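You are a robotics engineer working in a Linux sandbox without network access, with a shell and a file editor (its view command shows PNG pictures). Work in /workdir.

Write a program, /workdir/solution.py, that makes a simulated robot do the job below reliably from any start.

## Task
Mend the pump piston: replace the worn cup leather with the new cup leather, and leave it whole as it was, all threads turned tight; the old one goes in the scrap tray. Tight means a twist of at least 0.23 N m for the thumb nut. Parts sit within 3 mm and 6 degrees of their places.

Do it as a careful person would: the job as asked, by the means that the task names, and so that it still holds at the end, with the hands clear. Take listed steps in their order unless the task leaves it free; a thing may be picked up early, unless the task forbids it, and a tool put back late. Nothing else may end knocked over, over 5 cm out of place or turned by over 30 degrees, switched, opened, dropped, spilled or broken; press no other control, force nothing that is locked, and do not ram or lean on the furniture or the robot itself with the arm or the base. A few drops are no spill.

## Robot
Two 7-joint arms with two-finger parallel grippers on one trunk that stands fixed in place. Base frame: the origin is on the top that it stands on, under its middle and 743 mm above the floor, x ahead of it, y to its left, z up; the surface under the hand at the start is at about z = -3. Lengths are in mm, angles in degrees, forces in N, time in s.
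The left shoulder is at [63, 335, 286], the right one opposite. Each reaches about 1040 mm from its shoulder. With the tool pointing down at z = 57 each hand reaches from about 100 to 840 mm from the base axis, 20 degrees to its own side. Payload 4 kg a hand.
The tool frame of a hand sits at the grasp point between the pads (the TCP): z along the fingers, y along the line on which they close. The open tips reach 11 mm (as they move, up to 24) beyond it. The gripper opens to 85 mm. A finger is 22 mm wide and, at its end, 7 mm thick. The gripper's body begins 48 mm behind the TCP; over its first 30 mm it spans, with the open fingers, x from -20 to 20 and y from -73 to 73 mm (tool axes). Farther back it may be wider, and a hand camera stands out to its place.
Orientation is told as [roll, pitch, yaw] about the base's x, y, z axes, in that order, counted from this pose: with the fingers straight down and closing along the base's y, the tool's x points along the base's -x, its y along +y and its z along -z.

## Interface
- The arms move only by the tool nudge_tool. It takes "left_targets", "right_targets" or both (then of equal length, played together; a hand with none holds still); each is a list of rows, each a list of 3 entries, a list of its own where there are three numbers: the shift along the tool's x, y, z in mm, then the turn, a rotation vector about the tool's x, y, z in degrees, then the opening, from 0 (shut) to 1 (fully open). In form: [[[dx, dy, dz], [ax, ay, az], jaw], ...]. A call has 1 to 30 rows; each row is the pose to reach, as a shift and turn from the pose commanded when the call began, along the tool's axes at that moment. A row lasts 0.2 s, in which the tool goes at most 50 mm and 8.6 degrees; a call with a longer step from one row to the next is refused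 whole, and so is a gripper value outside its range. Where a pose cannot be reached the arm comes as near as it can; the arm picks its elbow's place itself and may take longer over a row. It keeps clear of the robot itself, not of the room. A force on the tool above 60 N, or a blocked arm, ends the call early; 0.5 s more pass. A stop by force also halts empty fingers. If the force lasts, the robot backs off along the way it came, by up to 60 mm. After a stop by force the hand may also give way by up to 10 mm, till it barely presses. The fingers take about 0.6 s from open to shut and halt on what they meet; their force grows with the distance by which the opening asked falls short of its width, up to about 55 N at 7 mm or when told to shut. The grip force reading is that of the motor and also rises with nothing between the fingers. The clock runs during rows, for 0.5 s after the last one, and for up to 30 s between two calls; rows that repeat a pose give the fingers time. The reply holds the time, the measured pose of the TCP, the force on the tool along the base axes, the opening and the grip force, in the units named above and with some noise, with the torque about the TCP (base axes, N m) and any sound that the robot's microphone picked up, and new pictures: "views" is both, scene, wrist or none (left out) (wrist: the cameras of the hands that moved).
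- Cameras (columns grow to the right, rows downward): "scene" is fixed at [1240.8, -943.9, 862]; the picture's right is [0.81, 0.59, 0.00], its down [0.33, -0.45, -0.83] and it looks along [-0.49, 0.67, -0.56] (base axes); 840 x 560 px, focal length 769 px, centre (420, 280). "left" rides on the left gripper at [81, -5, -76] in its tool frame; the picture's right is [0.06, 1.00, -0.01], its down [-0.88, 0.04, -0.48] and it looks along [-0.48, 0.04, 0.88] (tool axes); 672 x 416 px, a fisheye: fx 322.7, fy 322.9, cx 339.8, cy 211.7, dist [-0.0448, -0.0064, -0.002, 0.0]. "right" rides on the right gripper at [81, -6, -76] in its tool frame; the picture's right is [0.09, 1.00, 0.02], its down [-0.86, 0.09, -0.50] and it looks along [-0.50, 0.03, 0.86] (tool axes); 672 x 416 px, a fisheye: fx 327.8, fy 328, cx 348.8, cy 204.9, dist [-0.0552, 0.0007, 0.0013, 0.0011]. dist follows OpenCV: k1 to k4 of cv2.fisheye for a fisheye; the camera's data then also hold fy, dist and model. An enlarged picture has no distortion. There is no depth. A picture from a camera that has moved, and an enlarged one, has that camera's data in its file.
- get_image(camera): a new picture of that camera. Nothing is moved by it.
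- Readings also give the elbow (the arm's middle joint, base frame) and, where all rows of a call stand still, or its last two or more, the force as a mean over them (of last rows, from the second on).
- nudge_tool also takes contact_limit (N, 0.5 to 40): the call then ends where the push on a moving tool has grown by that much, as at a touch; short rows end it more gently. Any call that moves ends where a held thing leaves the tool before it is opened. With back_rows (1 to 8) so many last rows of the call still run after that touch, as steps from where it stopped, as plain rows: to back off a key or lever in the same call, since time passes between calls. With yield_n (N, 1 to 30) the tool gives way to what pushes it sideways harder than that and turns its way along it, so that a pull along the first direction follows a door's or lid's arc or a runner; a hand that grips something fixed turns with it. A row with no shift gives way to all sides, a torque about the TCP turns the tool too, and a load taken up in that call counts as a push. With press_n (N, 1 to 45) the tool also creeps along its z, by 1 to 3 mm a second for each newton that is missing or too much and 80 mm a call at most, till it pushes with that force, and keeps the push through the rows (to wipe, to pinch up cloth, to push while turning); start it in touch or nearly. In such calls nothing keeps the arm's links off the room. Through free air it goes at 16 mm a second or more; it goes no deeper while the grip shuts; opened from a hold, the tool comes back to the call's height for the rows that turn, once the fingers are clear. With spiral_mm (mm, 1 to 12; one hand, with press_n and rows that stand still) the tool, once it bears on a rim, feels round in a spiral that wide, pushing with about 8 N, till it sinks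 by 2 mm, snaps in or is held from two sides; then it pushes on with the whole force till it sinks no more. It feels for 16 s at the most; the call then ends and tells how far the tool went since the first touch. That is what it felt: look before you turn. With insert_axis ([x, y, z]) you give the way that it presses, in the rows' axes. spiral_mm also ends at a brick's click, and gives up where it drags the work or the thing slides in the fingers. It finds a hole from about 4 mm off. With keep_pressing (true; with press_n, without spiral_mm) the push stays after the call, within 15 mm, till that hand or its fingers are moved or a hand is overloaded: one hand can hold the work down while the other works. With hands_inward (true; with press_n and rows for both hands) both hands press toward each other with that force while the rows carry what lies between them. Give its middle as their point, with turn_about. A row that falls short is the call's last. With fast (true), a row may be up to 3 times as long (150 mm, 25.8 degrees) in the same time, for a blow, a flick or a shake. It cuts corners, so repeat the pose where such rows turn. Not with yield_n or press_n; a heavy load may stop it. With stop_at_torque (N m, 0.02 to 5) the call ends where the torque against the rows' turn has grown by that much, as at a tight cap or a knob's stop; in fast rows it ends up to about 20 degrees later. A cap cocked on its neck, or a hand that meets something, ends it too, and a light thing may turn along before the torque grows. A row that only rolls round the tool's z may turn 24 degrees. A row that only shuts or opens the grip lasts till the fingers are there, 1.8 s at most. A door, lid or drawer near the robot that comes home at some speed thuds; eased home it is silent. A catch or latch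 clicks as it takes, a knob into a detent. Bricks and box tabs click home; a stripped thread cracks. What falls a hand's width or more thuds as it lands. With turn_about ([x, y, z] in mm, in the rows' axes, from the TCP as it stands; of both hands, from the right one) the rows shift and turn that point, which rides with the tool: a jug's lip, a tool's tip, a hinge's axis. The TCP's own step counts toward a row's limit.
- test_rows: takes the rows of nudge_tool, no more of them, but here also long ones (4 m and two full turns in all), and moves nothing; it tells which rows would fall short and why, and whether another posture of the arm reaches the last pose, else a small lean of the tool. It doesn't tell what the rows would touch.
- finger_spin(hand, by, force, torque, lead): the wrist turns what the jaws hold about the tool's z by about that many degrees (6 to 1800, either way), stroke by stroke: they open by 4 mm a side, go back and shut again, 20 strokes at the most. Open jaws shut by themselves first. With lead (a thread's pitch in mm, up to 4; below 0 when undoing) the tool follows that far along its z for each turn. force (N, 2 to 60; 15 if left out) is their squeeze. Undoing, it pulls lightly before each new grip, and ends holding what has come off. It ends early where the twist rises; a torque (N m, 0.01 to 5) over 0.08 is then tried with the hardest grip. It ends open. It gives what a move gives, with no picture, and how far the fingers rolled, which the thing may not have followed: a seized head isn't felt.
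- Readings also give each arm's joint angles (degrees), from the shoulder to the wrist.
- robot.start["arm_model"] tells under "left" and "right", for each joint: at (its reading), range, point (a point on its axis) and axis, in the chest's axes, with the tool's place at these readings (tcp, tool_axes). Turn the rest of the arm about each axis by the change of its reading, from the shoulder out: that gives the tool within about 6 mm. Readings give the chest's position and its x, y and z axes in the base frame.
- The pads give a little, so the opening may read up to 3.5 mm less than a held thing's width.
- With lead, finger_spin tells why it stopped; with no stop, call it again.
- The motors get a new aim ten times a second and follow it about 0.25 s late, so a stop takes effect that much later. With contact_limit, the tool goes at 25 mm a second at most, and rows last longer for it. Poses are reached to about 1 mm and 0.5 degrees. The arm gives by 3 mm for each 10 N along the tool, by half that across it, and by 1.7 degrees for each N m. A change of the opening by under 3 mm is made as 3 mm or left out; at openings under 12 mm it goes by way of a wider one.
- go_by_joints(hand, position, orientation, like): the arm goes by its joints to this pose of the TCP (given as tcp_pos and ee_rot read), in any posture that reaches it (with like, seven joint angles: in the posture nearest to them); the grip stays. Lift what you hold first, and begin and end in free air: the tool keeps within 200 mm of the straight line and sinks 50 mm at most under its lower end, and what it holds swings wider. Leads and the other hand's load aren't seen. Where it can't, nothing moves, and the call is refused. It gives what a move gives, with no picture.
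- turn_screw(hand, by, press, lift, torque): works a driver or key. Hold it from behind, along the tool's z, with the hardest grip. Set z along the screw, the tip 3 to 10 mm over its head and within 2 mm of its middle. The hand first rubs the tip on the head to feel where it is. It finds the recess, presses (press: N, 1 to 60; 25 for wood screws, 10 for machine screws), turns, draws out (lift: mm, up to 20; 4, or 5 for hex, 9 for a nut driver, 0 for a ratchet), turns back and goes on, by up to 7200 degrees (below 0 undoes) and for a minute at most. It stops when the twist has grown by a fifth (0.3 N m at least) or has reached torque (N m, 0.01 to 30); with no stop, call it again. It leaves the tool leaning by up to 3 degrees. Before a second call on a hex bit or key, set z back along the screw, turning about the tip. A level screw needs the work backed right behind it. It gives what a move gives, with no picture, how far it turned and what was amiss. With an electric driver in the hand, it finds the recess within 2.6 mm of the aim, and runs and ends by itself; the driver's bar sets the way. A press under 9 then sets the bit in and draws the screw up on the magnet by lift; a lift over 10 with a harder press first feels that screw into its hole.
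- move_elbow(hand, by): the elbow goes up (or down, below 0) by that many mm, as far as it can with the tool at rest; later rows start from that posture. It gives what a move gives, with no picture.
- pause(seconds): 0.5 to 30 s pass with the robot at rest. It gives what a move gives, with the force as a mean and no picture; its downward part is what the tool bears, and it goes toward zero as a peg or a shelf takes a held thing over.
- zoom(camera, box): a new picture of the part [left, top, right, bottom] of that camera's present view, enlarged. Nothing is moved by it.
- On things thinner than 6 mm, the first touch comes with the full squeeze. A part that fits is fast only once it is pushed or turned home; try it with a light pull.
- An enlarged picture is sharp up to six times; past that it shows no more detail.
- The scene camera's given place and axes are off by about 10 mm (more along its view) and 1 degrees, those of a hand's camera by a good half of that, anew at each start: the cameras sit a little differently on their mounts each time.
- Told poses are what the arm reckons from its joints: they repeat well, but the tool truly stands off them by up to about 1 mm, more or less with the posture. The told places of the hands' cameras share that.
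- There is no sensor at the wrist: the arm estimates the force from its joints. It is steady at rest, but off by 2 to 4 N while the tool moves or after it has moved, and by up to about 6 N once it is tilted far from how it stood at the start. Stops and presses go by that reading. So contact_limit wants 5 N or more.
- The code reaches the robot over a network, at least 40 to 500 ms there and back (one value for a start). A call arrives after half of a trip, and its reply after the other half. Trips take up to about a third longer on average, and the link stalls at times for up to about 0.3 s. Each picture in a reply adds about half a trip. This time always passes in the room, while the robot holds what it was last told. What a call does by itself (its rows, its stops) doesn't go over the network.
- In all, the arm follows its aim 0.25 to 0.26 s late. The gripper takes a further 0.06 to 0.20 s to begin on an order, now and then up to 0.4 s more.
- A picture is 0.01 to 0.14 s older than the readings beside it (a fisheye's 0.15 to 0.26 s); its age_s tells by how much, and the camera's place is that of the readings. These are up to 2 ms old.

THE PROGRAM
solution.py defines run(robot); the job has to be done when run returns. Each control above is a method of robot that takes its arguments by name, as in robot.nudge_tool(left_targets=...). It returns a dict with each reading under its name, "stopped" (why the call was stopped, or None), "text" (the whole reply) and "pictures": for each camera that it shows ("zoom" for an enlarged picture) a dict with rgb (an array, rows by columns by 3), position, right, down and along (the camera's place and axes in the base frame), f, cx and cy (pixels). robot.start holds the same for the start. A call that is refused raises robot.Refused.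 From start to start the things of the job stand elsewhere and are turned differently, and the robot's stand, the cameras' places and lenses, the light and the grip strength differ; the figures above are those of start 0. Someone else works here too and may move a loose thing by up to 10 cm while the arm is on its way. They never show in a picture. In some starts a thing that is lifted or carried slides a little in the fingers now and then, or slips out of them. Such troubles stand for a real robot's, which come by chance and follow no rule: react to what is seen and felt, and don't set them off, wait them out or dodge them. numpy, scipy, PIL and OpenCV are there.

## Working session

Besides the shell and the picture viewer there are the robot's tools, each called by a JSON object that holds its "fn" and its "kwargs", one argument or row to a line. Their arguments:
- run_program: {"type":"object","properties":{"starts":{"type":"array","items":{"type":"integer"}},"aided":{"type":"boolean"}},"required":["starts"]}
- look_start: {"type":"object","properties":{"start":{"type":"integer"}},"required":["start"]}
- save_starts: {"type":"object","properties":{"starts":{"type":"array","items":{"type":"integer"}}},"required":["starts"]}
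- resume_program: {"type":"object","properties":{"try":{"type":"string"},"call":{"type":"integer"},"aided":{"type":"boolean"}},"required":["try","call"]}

Start 0 reads:
clock: 0.0
left_tcp_pos: [366.2, 85.5, 346.8]
left_ee_rot: [0.0, 0.0, 0.0]
left_force: [-0.1, 0.1, 0.1]
left_wrist_torque: [-0.01, 0.0, 0.0]
left_width: 85.1
left_grip_force: 0.1
left_joint angles: [29.2, 11.6, -11.6, 86.4, 2.3, 82.3, 139.2]
left_elbow: [134.9, 294.1, 698.0]
right_tcp_pos: [459.1, -291.0, 319.7]
right_ee_rot: [0.0, -0.1, 0.0]
right_force: [-0.1, 0.0, 0.1]
right_wrist_torque: [0.0, -0.02, 0.02]
right_width: 85.1
right_grip_force: 0.1
right_joint angles: [-42.8, 31.8, -79.3, 87.9, 31.3, 86.1, 143.0]
right_elbow: [212.0, -484.9, 646.9]
chest position: [0.2, -0.0, 285.8]
chest axes: [[1.0, 0.0002, 0.0], [-0.0002, 1.0, 0.0], [0.0, 0.0, 1.0]]
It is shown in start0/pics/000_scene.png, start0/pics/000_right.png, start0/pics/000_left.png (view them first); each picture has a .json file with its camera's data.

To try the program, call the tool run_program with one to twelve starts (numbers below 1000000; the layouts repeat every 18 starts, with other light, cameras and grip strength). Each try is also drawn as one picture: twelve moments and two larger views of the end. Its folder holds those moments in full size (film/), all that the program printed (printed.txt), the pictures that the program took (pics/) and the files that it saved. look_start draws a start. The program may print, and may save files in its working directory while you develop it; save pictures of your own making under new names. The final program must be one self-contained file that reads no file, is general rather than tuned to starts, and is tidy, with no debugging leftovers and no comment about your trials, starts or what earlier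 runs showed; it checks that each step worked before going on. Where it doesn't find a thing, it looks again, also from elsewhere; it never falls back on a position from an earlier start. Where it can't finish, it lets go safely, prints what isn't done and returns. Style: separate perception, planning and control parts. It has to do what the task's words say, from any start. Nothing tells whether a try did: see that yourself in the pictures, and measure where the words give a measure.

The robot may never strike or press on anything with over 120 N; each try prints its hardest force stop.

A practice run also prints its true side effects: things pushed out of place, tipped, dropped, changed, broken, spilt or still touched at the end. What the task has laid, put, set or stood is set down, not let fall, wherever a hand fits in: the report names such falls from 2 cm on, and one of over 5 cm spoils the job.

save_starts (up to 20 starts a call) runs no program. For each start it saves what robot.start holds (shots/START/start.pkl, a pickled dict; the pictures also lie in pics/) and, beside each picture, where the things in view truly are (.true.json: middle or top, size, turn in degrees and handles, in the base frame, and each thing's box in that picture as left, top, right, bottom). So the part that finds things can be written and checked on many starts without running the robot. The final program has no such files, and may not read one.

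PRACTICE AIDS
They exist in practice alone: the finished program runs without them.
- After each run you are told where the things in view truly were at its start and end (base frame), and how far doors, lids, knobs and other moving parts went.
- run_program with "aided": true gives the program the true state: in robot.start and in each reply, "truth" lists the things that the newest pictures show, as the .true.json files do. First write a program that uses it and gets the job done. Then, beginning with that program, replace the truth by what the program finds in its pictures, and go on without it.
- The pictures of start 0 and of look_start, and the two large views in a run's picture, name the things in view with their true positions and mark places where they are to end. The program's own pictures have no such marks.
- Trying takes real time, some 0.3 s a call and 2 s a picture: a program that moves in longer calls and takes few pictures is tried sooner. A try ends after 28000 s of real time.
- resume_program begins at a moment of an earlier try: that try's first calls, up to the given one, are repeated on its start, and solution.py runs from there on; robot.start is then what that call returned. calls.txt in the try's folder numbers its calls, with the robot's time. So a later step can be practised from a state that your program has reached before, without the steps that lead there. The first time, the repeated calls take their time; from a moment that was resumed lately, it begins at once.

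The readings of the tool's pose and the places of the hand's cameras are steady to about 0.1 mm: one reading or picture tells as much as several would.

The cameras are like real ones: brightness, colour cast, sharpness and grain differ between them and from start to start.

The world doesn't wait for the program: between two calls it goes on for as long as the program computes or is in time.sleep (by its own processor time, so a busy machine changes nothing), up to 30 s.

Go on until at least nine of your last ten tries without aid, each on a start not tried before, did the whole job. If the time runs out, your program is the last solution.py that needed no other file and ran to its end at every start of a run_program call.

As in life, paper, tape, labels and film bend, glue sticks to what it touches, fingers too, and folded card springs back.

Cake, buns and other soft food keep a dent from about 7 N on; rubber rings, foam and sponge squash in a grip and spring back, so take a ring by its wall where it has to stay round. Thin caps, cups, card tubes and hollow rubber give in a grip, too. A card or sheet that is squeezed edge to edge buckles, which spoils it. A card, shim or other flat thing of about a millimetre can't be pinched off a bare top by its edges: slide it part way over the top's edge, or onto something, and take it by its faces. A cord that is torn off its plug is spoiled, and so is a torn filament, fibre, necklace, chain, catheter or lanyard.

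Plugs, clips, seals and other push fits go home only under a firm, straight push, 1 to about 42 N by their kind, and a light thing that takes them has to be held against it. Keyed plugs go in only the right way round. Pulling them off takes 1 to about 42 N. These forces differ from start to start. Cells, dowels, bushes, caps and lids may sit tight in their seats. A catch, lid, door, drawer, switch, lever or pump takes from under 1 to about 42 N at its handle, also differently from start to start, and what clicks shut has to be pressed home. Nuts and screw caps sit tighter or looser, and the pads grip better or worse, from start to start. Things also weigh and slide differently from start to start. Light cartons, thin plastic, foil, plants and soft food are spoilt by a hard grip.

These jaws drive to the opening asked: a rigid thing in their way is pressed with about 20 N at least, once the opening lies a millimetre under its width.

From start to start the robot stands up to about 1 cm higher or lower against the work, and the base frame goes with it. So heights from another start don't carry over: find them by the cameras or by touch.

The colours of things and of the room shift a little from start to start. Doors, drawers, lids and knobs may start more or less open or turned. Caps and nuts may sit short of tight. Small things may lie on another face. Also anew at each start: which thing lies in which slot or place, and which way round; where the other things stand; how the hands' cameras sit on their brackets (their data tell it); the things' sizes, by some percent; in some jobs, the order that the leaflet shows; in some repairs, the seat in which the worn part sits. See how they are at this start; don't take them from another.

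```bash
cd /workdir; ls -laR . | head -50; cat start0/pics/*.json; nproc; free -g; python3 -V
```

```text
.:
total 16
drwxr-xr-x  4 agent agent 4096 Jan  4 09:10 .
drwxr-xr-x 22 root  root  4096 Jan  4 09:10 ..
drwxr-xr-x  2 agent agent 4096 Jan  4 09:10 pics
drwxr-xr-x  3 agent agent 4096 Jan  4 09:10 start0

./pics:
total 8
drwxr-xr-x 2 agent agent 4096 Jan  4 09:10 .
drwxr-xr-x 4 agent agent 4096 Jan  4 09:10 ..

./start0:
total 12
drwxr-xr-x 3 agent agent 4096 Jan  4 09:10 .
drwxr-xr-x 4 agent agent 4096 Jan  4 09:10 ..
drwxr-xr-x 2 agent agent 4096 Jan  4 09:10 pics

./start0/pics:
total 1408
drwxr-xr-x 2 agent agent   4096 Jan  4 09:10 .
drwxr-xr-x 3 agent agent   4096 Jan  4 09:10 ..
-rw-r--r-- 1 agent agent    267 Jan  1  1970 000_left.json
-rw-r--r-- 1 agent agent 359861 Jan  1  1970 000_left.png
-rw-r--r-- 1 agent agent    273 Jan  1  1970 000_right.json
-rw-r--r-- 1 agent agent 374710 Jan  1  1970 000_right.png
-rw-r--r-- 1 agent agent    193 Jan  1  1970 000_scene.json
-rw-r--r-- 1 agent agent 680270 Jan  1  1970 000_scene.png
{"position": [283.5, 79.4, 422.0], "right": [-0.057, 0.9983, 0.0129], "down": [0.8747, 0.0437, 0.4827], "along": [0.4812, 0.0388, -0.8757], "f": 322.7, "cx": 339.8, "cy": 211.7, "fy": 322.9, "dist": [-0.0448, -0.0064, -0.002, 0.0], "model": "fisheye", "age_s": 0.222}{"position": [376.2, -296.9, 394.3], "right": [-0.0911, 0.9957, -0.0189], "down": [0.8592, 0.0883, 0.5039], "along": [0.5034, 0.0297, -0.8636], "f": 327.8, "cx": 348.8, "cy": 204.9, "fy": 328.0, "dist": [-0.0552, 0.0007, 0.0013, 0.0011], "model": "fisheye", "age_s": 0.181}{"position": [1240.8, -943.9, 862.0], "right": [0.8089, 0.588, 0.0], "down": [0.3271, -0.45, -0.8309], "along": [-0.4886, 0.6721, -0.5564], "f": 769.3, "cx": 420.0, "cy": 280.0, "age_s": 0.016}2
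               total        used        free      shared  buff/cache   available
Mem:               3           0           3           0           0           3
Swap:              0           0           0
Python 3.13.15
```

View /workdir/start0/pics/000_scene.png

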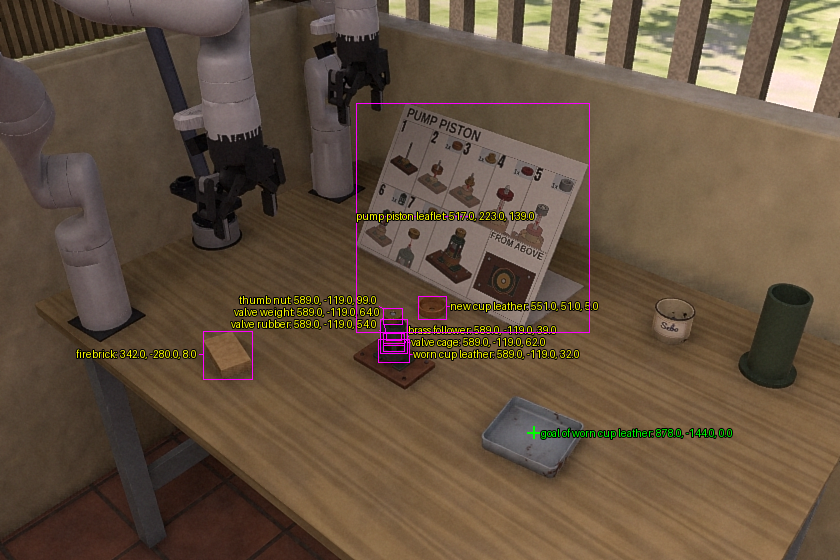

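View /workdir/start0/pics/000_right.png

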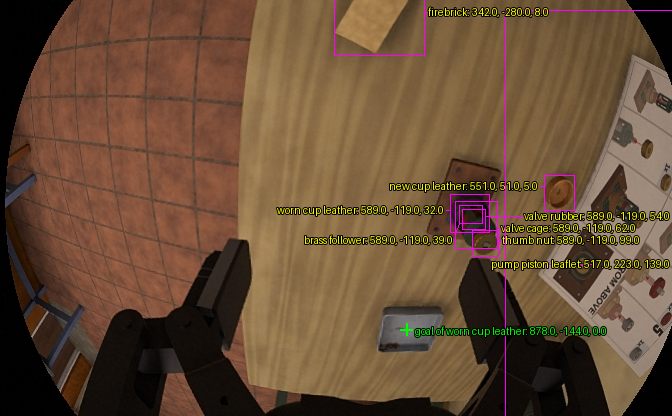

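View /workdir/start0/pics/000_left.png

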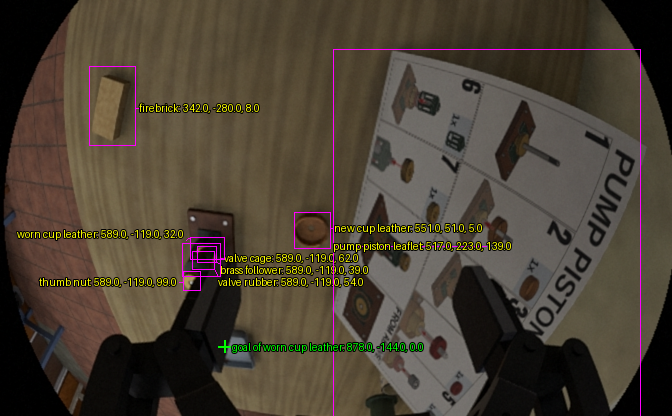

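{"fn": "save_starts", "kwargs": {
  "starts": [0,1,2,3,4,5,6,7,8,9,10,11,12,13,14,15,16,17,18,19]
}}

```text
shots/0: start.pkl, pics/000_scene.true.json, pics/000_right.true.json, pics/000_left.true.json
shots/1: start.pkl, pics/000_scene.true.json, pics/000_right.true.json, pics/000_left.true.json
shots/2: start.pkl, pics/000_scene.true.json, pics/000_right.true.json, pics/000_left.true.json
shots/3: start.pkl, pics/000_scene.true.json, pics/000_right.true.json, pics/000_left.true.json
shots/4: start.pkl, pics/000_scene.true.json, pics/000_right.true.json, pics/000_left.true.json
shots/5: start.pkl, pics/000_scene.true.json, pics/000_right.true.json, pics/000_left.true.json
shots/6: start.pkl, pics/000_scene.true.json, pics/000_right.true.json, pics/000_left.true.json
shots/7: start.pkl, pics/000_scene.true.json, pics/000_right.true.json, pics/000_left.true.json
shots/8: start.pkl, pics/000_scene.true.json, pics/000_right.true.json, pics/000_left.true.json
shots/9: start.pkl, pics/000_scene.true.json, pics/000_right.true.json, pics/000_left.true.json
shots/10: start.pkl, pics/000_scene.true.json, pics/000_right.true.json, pics/000_left.true.json
shots/11: start.pkl, pics/000_scene.true.json, pics/000_right.true.json, pics/000_left.true.json
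shots/12: start.pkl, pics/000_scene.true.json, pics/000_right.true.json, pics/000_left.true.json
shots/13: start.pkl, pics/000_scene.true.json, pics/000_right.true.json, pics/000_left.true.json
shots/14: start.pkl, pics/000_scene.true.json, pics/000_right.true.json, pics/000_left.true.json
shots/15: start.pkl, pics/000_scene.true.json, pics/000_right.true.json, pics/000_left.true.json
shots/16: start.pkl, pics/000_scene.true.json, pics/000_right.true.json, pics/000_left.true.json
shots/17: start.pkl, pics/000_scene.true.json, pics/000_right.true.json, pics/000_left.true.json
shots/18: start.pkl, pics/000_scene.true.json, pics/000_right.true.json, pics/000_left.true.json
shots/19: start.pkl, pics/000_scene.true.json, pics/000_right.true.json, pics/000_left.true.json
```

```bash
cd /workdir; ls -R shots/0; cat shots/0/pics/000_scene.true.json; python3 -c "
import pickle
d=pickle.load(open('shots/0/start.pkl','rb'))
for k,v in d.items():
    if k=='pictures':
        for c,p in v.items(): print(c,{a:(b if a!='rgb' else b.shape) for a,b in p.items()})
    else: print(k,':',v)
"; pip list 2>/dev/null; which gcc g++ cc
```

```text
shots/0:
pics
start.pkl

shots/0/pics:
000_left.json
000_left.png
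000_left.true.json
000_right.json
000_right.png
000_right.true.json
000_scene.json
000_scene.png
000_scene.true.json
{"time_s": 0.0, "things": [{"name": "new cup leather", "centre": [551.0, 51.0, 5.0], "size": [55.0, 55.0, 16.0], "yaw": -109.0, "tilt": 0, "foot_top_z": [-3.0, 13.0], "box": [418, 296, 446, 319]}, {"name": "brass follower", "centre": [589.0, -119.0, 39.0], "size": [45.0, 45.0, 23.0], "yaw": -5.0, "tilt": 0, "foot_top_z": [27.0, 50.0], "box": [383, 343, 404, 351]}, {"name": "valve rubber", "centre": [589.0, -119.0, 54.0], "size": [35.0, 35.0, 8.0], "yaw": -5.0, "tilt": 0, "foot_top_z": [50.0, 58.0], "box": [383, 333, 404, 345]}, {"name": "valve weight", "centre": [589.0, -119.0, 64.0], "size": [25.0, 25.0, 12.0], "yaw": -5.0, "tilt": 0, "foot_top_z": [58.0, 70.0], "box": [386, 333, 401, 340]}, {"name": "valve cage", "centre": [589.0, -119.0, 62.0], "size": [45.0, 45.0, 59.0], "yaw": -5.0, "tilt": 0, "foot_top_z": [33.0, 92.0], "box": [380, 319, 407, 353]}, {"name": "thumb nut", "centre": [589.0, -119.0, 99.0], "size": [31.0, 31.0, 14.0], "yaw": -5.0, "tilt": 0, "foot_top_z": [92.0, 106.0], "box": [383, 308, 402, 324]}, {"name": "worn cup leather", "centre": [589.0, -119.0, 32.0], "size": [55.0, 55.0, 16.0], "yaw": -5.0, "tilt": 0, "foot_top_z": [23.0, 40.0], "box": [378, 339, 409, 362]}, {"name": "scrap tray", "top": [878.0, -144.0, 0.0], "size": [115.0, 104.0], "yaw": 3.0}, {"name": "pump piston leaflet", "centre": [517.0, 223.0, 139.0], "size": [452.0, 207.0, 286.0], "yaw": -7.0, "tilt": 0, "foot_top_z": [-3.0, 282.0], "box": [356, 103, 589, 332]}, {"name": "firebrick", "centre": [342.0, -280.0, 8.0], "size": [97.0, 54.0, 22.0], "yaw": -23.0, "tilt": 0, "foot_top_z": [-3.0, 19.0], "box": [203, 331, 252, 379]}]}stopped : None
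text : clock: 0.0
left_tcp_pos: [366.2, 85.5, 346.8]
left_ee_rot: [0.0, 0.0, 0.0]
left_force: [-0.1, 0.1, 0.1]
left_wrist_torque: [-0.01, 0.0, 0.0]
left_width: 85.1
left_grip_force: 0.1
left_joint angles: [29.2, 11.6, -11.6, 86.4, 2.3, 82.3, 139.2]
left_elbow: [134.9, 294.1, 698.0]
right_tcp_pos: [459.1, -291.0, 319.7]
right_ee_rot: [0.0, -0.1, 0.0]
right_force: [-0.1, 0.0, 0.1]
right_wrist_torque: [0.0, -0.02, 0.02]
right_width: 85.1
right_grip_force: 0.1
right_joint angles: [-42.8, 31.8, -79.3, 87.9, 31.3, 86.1, 143.0]
right_elbow: [212.0, -484.9, 646.9]
chest position: [0.2, -0.0, 285.8]
chest axes: [[1.0, 0.0002, 0.0], [-0.0002, 1.0, 0.0], [0.0, 0.0, 1.0]]
clock : 0.0
left_tcp_pos : [366.2, 85.5, 346.8]
left_ee_rot : [0.0, 0.0, 0.0]
left_force : [-0.1, 0.1, 0.1]
left_wrist_torque : [-0.01, 0.0, 0.0]
left_width : 85.1
left_grip_force : 0.1
left_joint angles : [29.2, 11.6, -11.6, 86.4, 2.3, 82.3, 139.2]
left_elbow : [134.9, 294.1, 698.0]
right_tcp_pos : [459.1, -291.0, 319.7]
right_ee_rot : [0.0, -0.1, 0.0]
right_force : [-0.1, 0.0, 0.1]
right_wrist_torque : [0.0, -0.02, 0.02]
right_width : 85.1
right_grip_force : 0.1
right_joint angles : [-42.8, 31.8, -79.3, 87.9, 31.3, 86.1, 143.0]
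right_elbow : [212.0, -484.9, 646.9]
chest position : [0.2, -0.0, 285.8]
chest axes : [[1.0, 0.0002, 0.0], [-0.0002, 1.0, 0.0], [0.0, 0.0, 1.0]]
scene {'position': array([1240.8, -943.9,  862. ]), 'right': array([0.8089, 0.588 , 0.    ]), 'down': array([ 0.3271, -0.45  , -0.8309]), 'along': array([-0.4886,  0.6721, -0.5564]), 'f': 769.3, 'cx': 420.0, 'cy': 280.0, 'age_s': 0.016, 'rgb': (560, 840, 3)}
right {'position': array([ 376.2, -296.9,  394.3]), 'right': array([-0.0911,  0.9957, -0.0189]), 'down': array([0.8592, 0.0883, 0.5039]), 'along': array([ 0.5034,  0.0297, -0.8636]), 'f': 327.8, 'cx': 348.8, 'cy': 204.9, 'fy': 328.0, 'dist': array([-0.0552,  0.0007,  0.0013,  0.0011]), 'model': 'fisheye', 'age_s': 0.181, 'rgb': (416, 672, 3)}
left {'position': array([283.5,  79.4, 422. ]), 'right': array([-0.057 ,  0.9983,  0.0129]), 'down': array([0.8747, 0.0437, 0.4827]), 'along': array([ 0.4812,  0.0388, -0.8757]), 'f': 322.7, 'cx': 339.8, 'cy': 211.7, 'fy': 322.9, 'dist': array([-0.0448, -0.0064, -0.002 ,  0.    ]), 'model': 'fisheye', 'age_s': 0.222, 'rgb': (416, 672, 3)}
arm_model : {'left': {'at': [29.17, 11.55, -11.63, 86.44, 2.32, 82.28, 139.15], 'range': [[-175.0, 175.0], [-126.0, 126.0], [-175.0, 175.0], [2.0, 145.0], [-175.0, 175.0], [-117.0, 117.0], [-175.0, 175.0]], 'point': [[60.0, 330.0, -128.3], [62.6, 334.7, 0.0], [102.5, 319.7, 206.2], [135.2, 294.3, 412.5], [287.2, 154.3, 384.7], [366.4, 85.5, 370.4], [366.2, 85.4, 202.9]], 'axis': [[0.0, 0.0, -1.0], [0.4874, 0.8732, 0.0], [0.1749, -0.0976, 0.9797], [0.6499, 0.759, -0.0404], [0.7491, -0.6486, -0.1349], [0.6546, 0.756, -0.0003], [-0.0006, 0.0002, -1.0]], 'slides': [False, False, False, False, False, False, False], 'tcp': [366.1, 85.4, 60.9], 'tool_axes': [[-1.0, 0.0006, 0.0006], [0.0006, 1.0, 0.0002], [-0.0006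, 0.0002, -1.0]]}, 'right': {'at': [-42.77, 31.78, -79.3, 87.89, 31.26, 86.14, 142.99], 'range': [[-175.0, 175.0], [-126.0, 126.0], [-175.0, 175.0], [2.0, 145.0], [-175.0, 175.0], [-117.0, 117.0], [-175.0, 175.0]], 'point': [[60.0, -330.0, -128.3], [56.3, -333.9, 0.0], [133.3, -413.9, 178.9], [211.6, -484.6, 361.0], [374.6, -355.0, 350.5], [458.9, -291.2, 343.5], [458.9, -291.0, 176.0]], 'axis': [[0.0, 0.0, 1.0], [0.6791, 0.734, 0.0], [-0.3866, 0.3577, -0.8501], [-0.4871, 0.7035, 0.5175], [-0.7969, -0.6005, 0.0663], [-0.6019, 0.7986, -0.0004], [-0.001, -0.0003, 1.0]], 'slides': [False, False, False, False, False, False, False], 'tcp': [459.1, -291.0, 34.0], 'tool_axes': [[-1.0, 0.0001, -0.001], [0.0001, 1.0, 0.0003], [0.001, 0.0003, -1.0]]}}which: no gcc in (/usr/local/sbin:/usr/local/bin:/usr/sbin:/usr/bin:/sbin:/bin)
which: no g++ in (/usr/local/sbin:/usr/local/bin:/usr/sbin:/usr/bin:/sbin:/bin)
which: no cc in (/usr/local/sbin:/usr/local/bin:/usr/sbin:/usr/bin:/sbin:/bin)
```

```bash
cd /workdir; python3 -c "
import json,pickle
for s in range(20):
    d=pickle.load(open(f'shots/{s}/start.pkl','rb'))
    print('---',s,d['left_tcp_pos'],d['left_ee_rot'],d['right_tcp_pos'],d['right_ee_rot'],d['pictures']['scene']['position'],d['pictures']['scene']['f'])
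    T={}
    for c in ['scene','left','right']:
        for t in json.load(open(f'shots/{s}/pics/000_{c}.true.json'))['things']:
            T.setdefault(t['name'],t)
    for n,t in T.items():
        if s<3 or n not in ('brass follower','valve rubber','valve weight','valve cage'):
            print('  ',n,t.get('centre',t.get('top')),t['size'],t['yaw'],t.get('tilt'),t.get('foot_top_z'))
"; python3 -c "
import cv2,numpy,scipy;print(cv2.__version__,numpy.__version__,scipy.__version__)
import pkgutil;print([m.name for m in pkgutil.iter_modules() if 'site-packages' in str(m.module_finder)])"
python3 -c "
from PIL import Image
for k in range(5):
    im=Image.new('RGB',(1680,1120))
    for i in range(4):
        im.paste(Image.open(f'shots/{k*4+i}/pics/000_scene.png'),((i%2)*840,(i//2)*560))
    im.save(f'pics/m{k}.png')
"
```

```text
--- 0 [366.2, 85.5, 346.8] [0.0, 0.0, 0.0] [459.1, -291.0, 319.7] [0.0, -0.1, 0.0] [1240.8 -943.9  862. ] 769.3
   new cup leather [551.0, 51.0, 5.0] [55.0, 55.0, 16.0] -109.0 0 [-3.0, 13.0]
   brass follower [589.0, -119.0, 39.0] [45.0, 45.0, 23.0] -5.0 0 [27.0, 50.0]
   valve rubber [589.0, -119.0, 54.0] [35.0, 35.0, 8.0] -5.0 0 [50.0, 58.0]
   valve weight [589.0, -119.0, 64.0] [25.0, 25.0, 12.0] -5.0 0 [58.0, 70.0]
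   valve cage [589.0, -119.0, 62.0] [45.0, 45.0, 59.0] -5.0 0 [33.0, 92.0]
   thumb nut [589.0, -119.0, 99.0] [31.0, 31.0, 14.0] -5.0 0 [92.0, 106.0]
   worn cup leather [589.0, -119.0, 32.0] [55.0, 55.0, 16.0] -5.0 0 [23.0, 40.0]
   scrap tray [878.0, -144.0, 0.0] [115.0, 104.0] 3.0 None None
   pump piston leaflet [517.0, 223.0, 139.0] [452.0, 207.0, 286.0] -7.0 0 [-3.0, 282.0]
   firebrick [342.0, -280.0, 8.0] [97.0, 54.0, 22.0] -23.0 0 [-3.0, 19.0]
--- 1 [457.9, 46.7, 384.0] [-0.1, 0.0, 0.0] [456.0, -296.2, 371.2] [0.1, 0.0, 0.0] [1035.9 -537.   850. ] 734.6
   new cup leather [456.0, -209.0, 0.0] [57.0, 57.0, 17.0] -123.0 0 [-9.0, 8.0]
   brass follower [498.0, -113.0, 35.0] [47.0, 47.0, 24.0] -6.0 0 [23.0, 47.0]
   valve rubber [498.0, -113.0, 51.0] [36.0, 36.0, 8.0] -6.0 0 [47.0, 55.0]
   valve weight [498.0, -113.0, 62.0] [26.0, 26.0, 13.0] -6.0 0 [55.0, 68.0]
   valve cage [498.0, -113.0, 60.0] [47.0, 47.0, 61.0] -6.0 0 [29.0, 90.0]
   thumb nut [498.0, -113.0, 100.0] [32.0, 32.0, 15.0] 100.0 0 [92.0, 107.0]
   worn cup leather [498.0, -113.0, 28.0] [57.0, 57.0, 17.0] -6.0 0 [19.0, 36.0]
   scrap tray [800.0, -106.0, -5.0] [114.0, 107.0] 3.0 None None
   pump piston leaflet [493.0, 215.0, 131.0] [441.0, 202.0, 278.0] -17.0 0 [-9.0, 270.0]
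   firebrick [341.0, -296.0, 2.0] [97.0, 54.0, 22.0] -49.0 0 [-9.0, 13.0]
--- 2 [345.3, 149.7, 395.4] [0.1, -0.1, 0.0] [487.2, -240.5, 312.4] [0.0, 0.1, 0.0] [1057.4 -388.3  854.5] 607.7
   new cup leather [596.0, 9.0, 3.0] [58.0, 58.0, 17.0] 48.0 0 [-5.0, 12.0]
   brass follower [557.0, -72.0, 40.0] [48.0, 48.0, 24.0] 6.0 0 [27.0, 52.0]
   valve rubber [557.0, -72.0, 56.0] [37.0, 37.0, 8.0] 6.0 0 [52.0, 60.0]
   valve cage [557.0, -72.0, 64.0] [48.0, 48.0, 62.0] 6.0 0 [33.0, 96.0]
   thumb nut [557.0, -72.0, 106.0] [33.0, 33.0, 15.0] 31.0 0 [99.0, 114.0]
   worn cup leather [557.0, -72.0, 32.0] [58.0, 58.0, 17.0] 6.0 0 [23.0, 41.0]
   scrap tray [842.0, -25.0, -1.0] [111.0, 99.0] -3.0 None None
   firebrick [406.0, -310.0, 6.0] [97.0, 54.0, 22.0] 43.0 0 [-5.0, 17.0]
   pump piston leaflet [473.0, 214.0, 125.0] [414.0, 190.0, 262.0] 2.0 0 [-5.0, 256.0]
--- 3 [439.9, 133.5, 336.7] [0.0, 0.0, 0.1] [370.4, -272.5, 363.4] [0.0, 0.0, 0.0] [1372.3 -292.   790.6] 769.3
   new cup leather [456.0, 5.0, 3.0] [60.0, 60.0, 18.0] -131.0 0 [-6.0, 12.0]
   thumb nut [348.0, -98.0, 106.0] [34.0, 34.0, 16.0] -5.0 0 [98.0, 114.0]
   worn cup leather [348.0, -98.0, 32.0] [60.0, 60.0, 18.0] -5.0 0 [23.0, 41.0]
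   scrap tray [591.0, -106.0, -2.0] [121.0, 104.0] -82.0 None None
   pump piston leaflet [386.0, 212.0, 125.0] [415.0, 190.0, 262.0] 12.0 0 [-6.0, 256.0]
   firebrick [209.0, -239.0, 5.0] [97.0, 54.0, 22.0] 32.0 0 [-6.0, 16.0]
   tallow crock [656.0, 362.0, 24.0] [72.0, 72.0, 60.0] -33.0 0 [-6.0, 54.0]
--- 4 [453.2, 75.1, 340.5] [-0.1, 0.0, 0.0] [358.7, -287.6, 375.1] [0.0, 0.0, 0.0] [1400.1 -551.5  856.6] 769.3
   new cup leather [571.0, -133.0, 4.0] [55.0, 55.0, 16.0] 28.0 0 [-4.0, 12.0]
   thumb nut [434.0, -141.0, 99.0] [31.0, 31.0, 14.0] -143.0 0 [92.0, 106.0]
   worn cup leather [434.0, -141.0, 31.0] [55.0, 55.0, 16.0] 1.0 0 [23.0, 39.0]
   scrap tray [745.0, -93.0, 0.0] [115.0, 96.0] 17.0 None None
   pump piston leaflet [409.0, 114.0, 131.0] [428.0, 196.0, 270.0] -1.0 0 [-4.0, 266.0]
   firebrick [211.0, -367.0, 7.0] [97.0, 54.0, 22.0] 50.0 0 [-4.0, 18.0]
   tallow crock [693.0, 252.0, 28.0] [67.0, 67.0, 64.0] 53.0 0 [-4.0, 59.0]
--- 5 [438.9, 135.7, 321.5] [0.0, 0.0, 0.1] [499.5, -335.1, 322.1] [0.1, -0.1, 0.0] [1166.4 -517.8  627.2] 769.3
   new cup leather [405.0, -192.0, 3.0] [54.0, 54.0, 16.0] 134.0 0 [-5.0, 11.0]
   thumb nut [427.0, -72.0, 97.0] [30.0, 30.0, 14.0] -7.0 0 [90.0, 104.0]
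   worn cup leather [427.0, -72.0, 30.0] [54.0, 54.0, 16.0] 0.0 0 [22.0, 38.0]
   scrap tray [719.0, -41.0, -1.0] [112.0, 106.0] 6.0 None None
   pump piston leaflet [408.0, 273.0, 136.0] [446.0, 204.0, 281.0] 1.0 0 [-5.0, 276.0]
   firebrick [258.0, -299.0, 6.0] [97.0, 54.0, 22.0] 29.0 0 [-5.0, 17.0]
--- 6 [423.5, 179.0, 369.1] [0.0, 0.0, -0.1] [420.6, -185.6, 328.2] [0.0, 0.0, -0.1] [1016.8 -261.9  714.8] 769.3
   new cup leather [337.0, 26.0, 5.0] [60.0, 60.0, 18.0] -64.0 0 [-4.0, 14.0]
   thumb nut [440.0, -13.0, 109.0] [34.0, 34.0, 16.0] 157.0 0 [101.0, 117.0]
   worn cup leather [440.0, -13.0, 34.0] [60.0, 60.0, 18.0] 6.0 0 [25.0, 43.0]
   scrap tray [586.0, 77.0, 0.0] [124.0, 98.0] -131.0 None None
   pump piston leaflet [358.0, 234.0, 122.0] [400.0, 183.0, 253.0] 5.0 0 [-4.0, 248.0]
   firebrick [302.0, -274.0, 7.0] [97.0, 54.0, 22.0] 56.0 0 [-4.0, 18.0]
--- 7 [445.0, 116.7, 334.4] [0.0, 0.0, 0.0] [342.0, -156.4, 398.3] [0.0, 0.0, 0.0] [1253.7 -630.1  631.5] 769.3
   new cup leather [687.0, -202.0, 6.0] [61.0, 61.0, 18.0] 24.0 0 [-3.0, 15.0]
   thumb nut [594.0, -41.0, 113.0] [34.0, 34.0, 16.0] 157.0 0 [105.0, 121.0]
   worn cup leather [594.0, -41.0, 36.0] [61.0, 61.0, 18.0] 6.0 0 [27.0, 45.0]
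   scrap tray [879.0, 28.0, 1.0] [121.0, 92.0] 20.0 None None
   pump piston leaflet [572.0, 191.0, 121.0] [390.0, 179.0, 246.0] 1.0 0 [-3.0, 244.0]
   firebrick [432.0, -188.0, 8.0] [97.0, 54.0, 22.0] 18.0 0 [-3.0, 19.0]
--- 8 [369.4, 72.4, 354.3] [0.0, 0.0, 0.0] [455.0, -297.9, 343.7] [0.0, -0.2, 0.1] [1172.6 -508.6  723. ] 724.3
   new cup leather [652.0, -162.0, 1.0] [57.0, 57.0, 17.0] -54.0 0 [-8.0, 9.0]
   thumb nut [566.0, -57.0, 98.0] [32.0, 32.0, 15.0] 148.0 0 [91.0, 106.0]
   worn cup leather [566.0, -57.0, 28.0] [57.0, 57.0, 17.0] 1.0 0 [20.0, 37.0]
   scrap tray [845.0, -15.0, -4.0] [129.0, 98.0] 9.0 None None
   pump piston leaflet [457.0, 180.0, 121.0] [409.0, 188.0, 258.0] 11.0 0 [-8.0, 250.0]
   firebrick [399.0, -280.0, 3.0] [97.0, 54.0, 22.0] 23.0 0 [-8.0, 14.0]
--- 9 [367.4, 79.7, 372.6] [0.0, 0.0, 0.0] [541.2, -420.7, 293.2] [0.0, 0.0, 0.1] [1016.1 -513.3  886.7] 719.0
   new cup leather [545.0, -238.0, 6.0] [56.0, 56.0, 17.0] 89.0 0 [-2.0, 14.0]
   thumb nut [556.0, -128.0, 103.0] [32.0, 32.0, 15.0] 123.0 0 [96.0, 111.0]
   worn cup leather [556.0, -128.0, 34.0] [56.0, 56.0, 17.0] 4.0 0 [25.0, 42.0]
   scrap tray [777.0, -82.0, 2.0] [116.0, 104.0] -37.0 None None
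   pump piston leaflet [488.0, 177.0, 126.0] [407.0, 187.0, 257.0] -10.0 0 [-2.0, 255.0]
   firebrick [347.0, -353.0, 9.0] [97.0, 54.0, 22.0] 46.0 0 [-2.0, 20.0]
--- 10 [367.1, 84.6, 371.2] [-0.1, -0.1, 0.1] [492.9, -345.7, 316.3] [0.1, 0.0, -0.1] [1242.  -218.7  711.9] 608.1
   new cup leather [576.0, 2.0, -1.0] [53.0, 53.0, 16.0] -103.0 0 [-9.0, 7.0]
   thumb nut [535.0, -97.0, 90.0] [30.0, 30.0, 14.0] 5.0 0 [83.0, 97.0]
   worn cup leather [535.0, -97.0, 25.0] [53.0, 53.0, 16.0] 5.0 0 [17.0, 33.0]
   scrap tray [831.0, -63.0, -5.0] [116.0, 96.0] -4.0 None None
   firebrick [314.0, -316.0, 2.0] [97.0, 54.0, 22.0] 4.0 0 [-9.0, 13.0]
   pump piston leaflet [495.0, 258.0, 122.0] [416.0, 191.0, 263.0] 22.0 0 [-9.0, 253.0]
--- 11 [442.0, 128.6, 291.0] [0.0, -0.1, -0.2] [482.5, -249.5, 288.6] [0.0, 0.0, 0.1] [1096.6  -99.2  805.6] 700.0
   new cup leather [430.0, -105.0, -1.0] [53.0, 53.0, 16.0] 87.0 0 [-9.0, 7.0]
   thumb nut [464.0, -9.0, 92.0] [30.0, 30.0, 14.0] 68.0 0 [85.0, 99.0]
   worn cup leather [464.0, -9.0, 25.0] [53.0, 53.0, 16.0] 6.0 0 [17.0, 33.0]
   scrap tray [736.0, 32.0, -5.0] [126.0, 94.0] 13.0 None None
   pump piston leaflet [424.0, 297.0, 117.0] [399.0, 183.0, 252.0] 19.0 0 [-9.0, 243.0]
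   firebrick [301.0, -171.0, 2.0] [97.0, 54.0, 22.0] -7.0 0 [-9.0, 13.0]
--- 12 [427.4, 170.6, 299.4] [0.0, 0.0, 0.1] [494.2, -225.7, 313.3] [0.0, 0.0, 0.0] [1224.3 -259.8  833.6] 689.3
   new cup leather [633.0, -147.0, 8.0] [57.0, 57.0, 17.0] -161.0 0 [0.0, 17.0]
   thumb nut [583.0, -35.0, 107.0] [32.0, 32.0, 15.0] 169.0 0 [100.0, 115.0]
   worn cup leather [583.0, -35.0, 36.0] [57.0, 57.0, 17.0] 4.0 0 [28.0, 45.0]
   scrap tray [896.0, 30.0, 4.0] [130.0, 97.0] -10.0 None None
   pump piston leaflet [391.0, 187.0, 129.0] [409.0, 187.0, 258.0] 14.0 0 [0.0, 258.0]
   firebrick [386.0, -284.0, 11.0] [97.0, 54.0, 22.0] -14.0 0 [0.0, 22.0]
--- 13 [459.8, -19.1, 397.5] [-0.1, 0.0, 0.1] [425.6, -460.7, 396.4] [0.0, 0.0, 0.0] [-9.930e+01  1.000e-01  7.854e+02] 394.8
   new cup leather [284.0, -148.0, 8.0] [54.0, 54.0, 16.0] 159.0 0 [0.0, 16.0]
   thumb nut [144.0, -171.0, 103.0] [31.0, 31.0, 14.0] -104.0 0 [96.0, 111.0]
   worn cup leather [144.0, -171.0, 35.0] [54.0, 54.0, 16.0] 90.0 0 [27.0, 43.0]
   scrap tray [122.0, 109.0, 4.0] [125.0, 103.0] 88.0 None None
   firebrick [389.0, -345.0, 11.0] [97.0, 54.0, 22.0] 43.0 0 [0.0, 22.0]
--- 14 [369.9, 73.8, 400.1] [0.0, -0.1, 0.1] [416.2, -196.5, 348.8] [0.2, 0.1, -0.1] [1030.5 -417.1  770.4] 657.6
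   new cup leather [551.0, 72.0, 5.0] [60.0, 60.0, 18.0] -21.0 0 [-4.0, 14.0]
   thumb nut [492.0, -93.0, 111.0] [34.0, 34.0, 16.0] -12.0 0 [103.0, 119.0]
   worn cup leather [492.0, -93.0, 34.0] [60.0, 60.0, 18.0] 2.0 0 [25.0, 43.0]
   scrap tray [657.0, -166.0, 0.0] [125.0, 100.0] 167.0 None None
   firebrick [327.0, -313.0, 7.0] [97.0, 54.0, 22.0] -43.0 0 [-4.0, 18.0]
   pump piston leaflet [488.0, 246.0, 132.0] [433.0, 199.0, 274.0] 8.0 0 [-4.0, 269.0]
--- 15 [351.6, 133.4, 383.3] [0.0, 0.0, 0.0] [505.3, -202.3, 289.2] [-0.1, -0.1, -0.1] [ 999.4 -438.7  794.5] 637.3
   new cup leather [577.0, 54.0, 8.0] [54.0, 54.0, 16.0] 7.0 0 [0.0, 16.0]
   thumb nut [528.0, -41.0, 103.0] [31.0, 31.0, 14.0] 42.0 0 [96.0, 110.0]
   worn cup leather [528.0, -41.0, 35.0] [54.0, 54.0, 16.0] 4.0 0 [26.0, 43.0]
   scrap tray [703.0, -133.0, 3.0] [112.0, 97.0] 133.0 None None
   firebrick [393.0, -236.0, 11.0] [97.0, 54.0, 22.0] 32.0 0 [0.0, 22.0]
   pump piston leaflet [409.0, 195.0, 132.0] [419.0, 192.0, 265.0] 0.0 0 [0.0, 264.0]
--- 16 [539.3, 66.9, 307.8] [0.0, 0.0, 0.0] [447.8, -308.2, 332.8] [0.0, 0.0, 0.0] [1190.8 -882.2 1045.8] 769.3
   new cup leather [577.0, -303.0, 7.0] [55.0, 55.0, 16.0] -97.0 0 [-1.0, 15.0]
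   thumb nut [560.0, -149.0, 104.0] [31.0, 31.0, 15.0] -115.0 0 [97.0, 111.0]
   worn cup leather [560.0, -149.0, 34.0] [55.0, 55.0, 16.0] 0.0 0 [26.0, 42.0]
   scrap tray [858.0, -140.0, 2.0] [118.0, 93.0] 19.0 None None
   pump piston leaflet [530.0, 70.0, 142.0] [454.0, 208.0, 287.0] -12.0 0 [-1.0, 285.0]
   firebrick [360.0, -346.0, 10.0] [97.0, 54.0, 22.0] 34.0 0 [-1.0, 21.0]
   tallow crock [834.0, 222.0, 27.0] [71.0, 71.0, 57.0] -34.0 0 [-1.0, 56.0]
--- 17 [369.8, 70.5, 389.9] [0.0, 0.0, 0.1] [378.2, -261.6, 391.9] [0.0, -0.1, 0.0] [1109.1 -482.8  610.9] 666.9
   new cup leather [383.0, -14.0, 7.0] [58.0, 58.0, 17.0] 39.0 0 [-1.0, 16.0]
   thumb nut [402.0, -124.0, 108.0] [33.0, 33.0, 15.0] -4.0 0 [100.0, 115.0]
   worn cup leather [402.0, -124.0, 36.0] [58.0, 58.0, 17.0] -4.0 0 [27.0, 45.0]
   scrap tray [707.0, -112.0, 3.0] [115.0, 93.0] 7.0 None None
   pump piston leaflet [342.0, 230.0, 122.0] [389.0, 178.0, 246.0] 7.0 0 [-1.0, 244.0]
   firebrick [191.0, -313.0, 10.0] [97.0, 54.0, 22.0] -28.0 0 [-1.0, 21.0]
--- 18 [434.9, 150.4, 300.1] [0.1, -0.1, 0.1] [370.4, -272.2, 341.5] [0.0, 0.0, 0.0] [1262.8 -968.6 1410.6] 769.3
   new cup leather [551.0, 51.0, 5.0] [55.0, 55.0, 16.0] -109.0 0 [-3.0, 13.0]
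   thumb nut [589.0, -119.0, 99.0] [31.0, 31.0, 14.0] -5.0 0 [92.0, 106.0]
   worn cup leather [589.0, -119.0, 32.0] [55.0, 55.0, 16.0] -5.0 0 [23.0, 40.0]
   scrap tray [878.0, -144.0, 0.0] [115.0, 104.0] 3.0 None None
   pump piston leaflet [517.0, 223.0, 139.0] [452.0, 207.0, 286.0] -7.0 0 [-3.0, 282.0]
   firebrick [342.0, -280.0, 8.0] [97.0, 54.0, 22.0] -23.0 0 [-3.0, 19.0]
--- 19 [538.4, 74.4, 288.2] [0.0, 0.0, 0.1] [380.5, -257.8, 349.3] [0.0, 0.0, 0.0] [1326.8 -860.5  879.8] 769.3
   new cup leather [456.0, -209.0, 0.0] [57.0, 57.0, 17.0] -123.0 0 [-9.0, 8.0]
   thumb nut [498.0, -113.0, 100.0] [32.0, 32.0, 15.0] 100.0 0 [92.0, 107.0]
   worn cup leather [498.0, -113.0, 28.0] [57.0, 57.0, 17.0] -6.0 0 [19.0, 36.0]
   scrap tray [800.0, -106.0, -5.0] [114.0, 107.0] 3.0 None None
   pump piston leaflet [493.0, 215.0, 131.0] [441.0, 202.0, 278.0] -17.0 0 [-9.0, 270.0]
   firebrick [341.0, -296.0, 2.0] [97.0, 54.0, 22.0] -49.0 0 [-9.0, 13.0]
4.12.0 2.3.5 1.16.1
['OpenGL', 'PIL', 'absl', 'etils', 'fsspec', 'glfw', 'importlib_resources', 'mujoco', 'numpy', 'scipy', 'typing_extensions', 'zipp']
```

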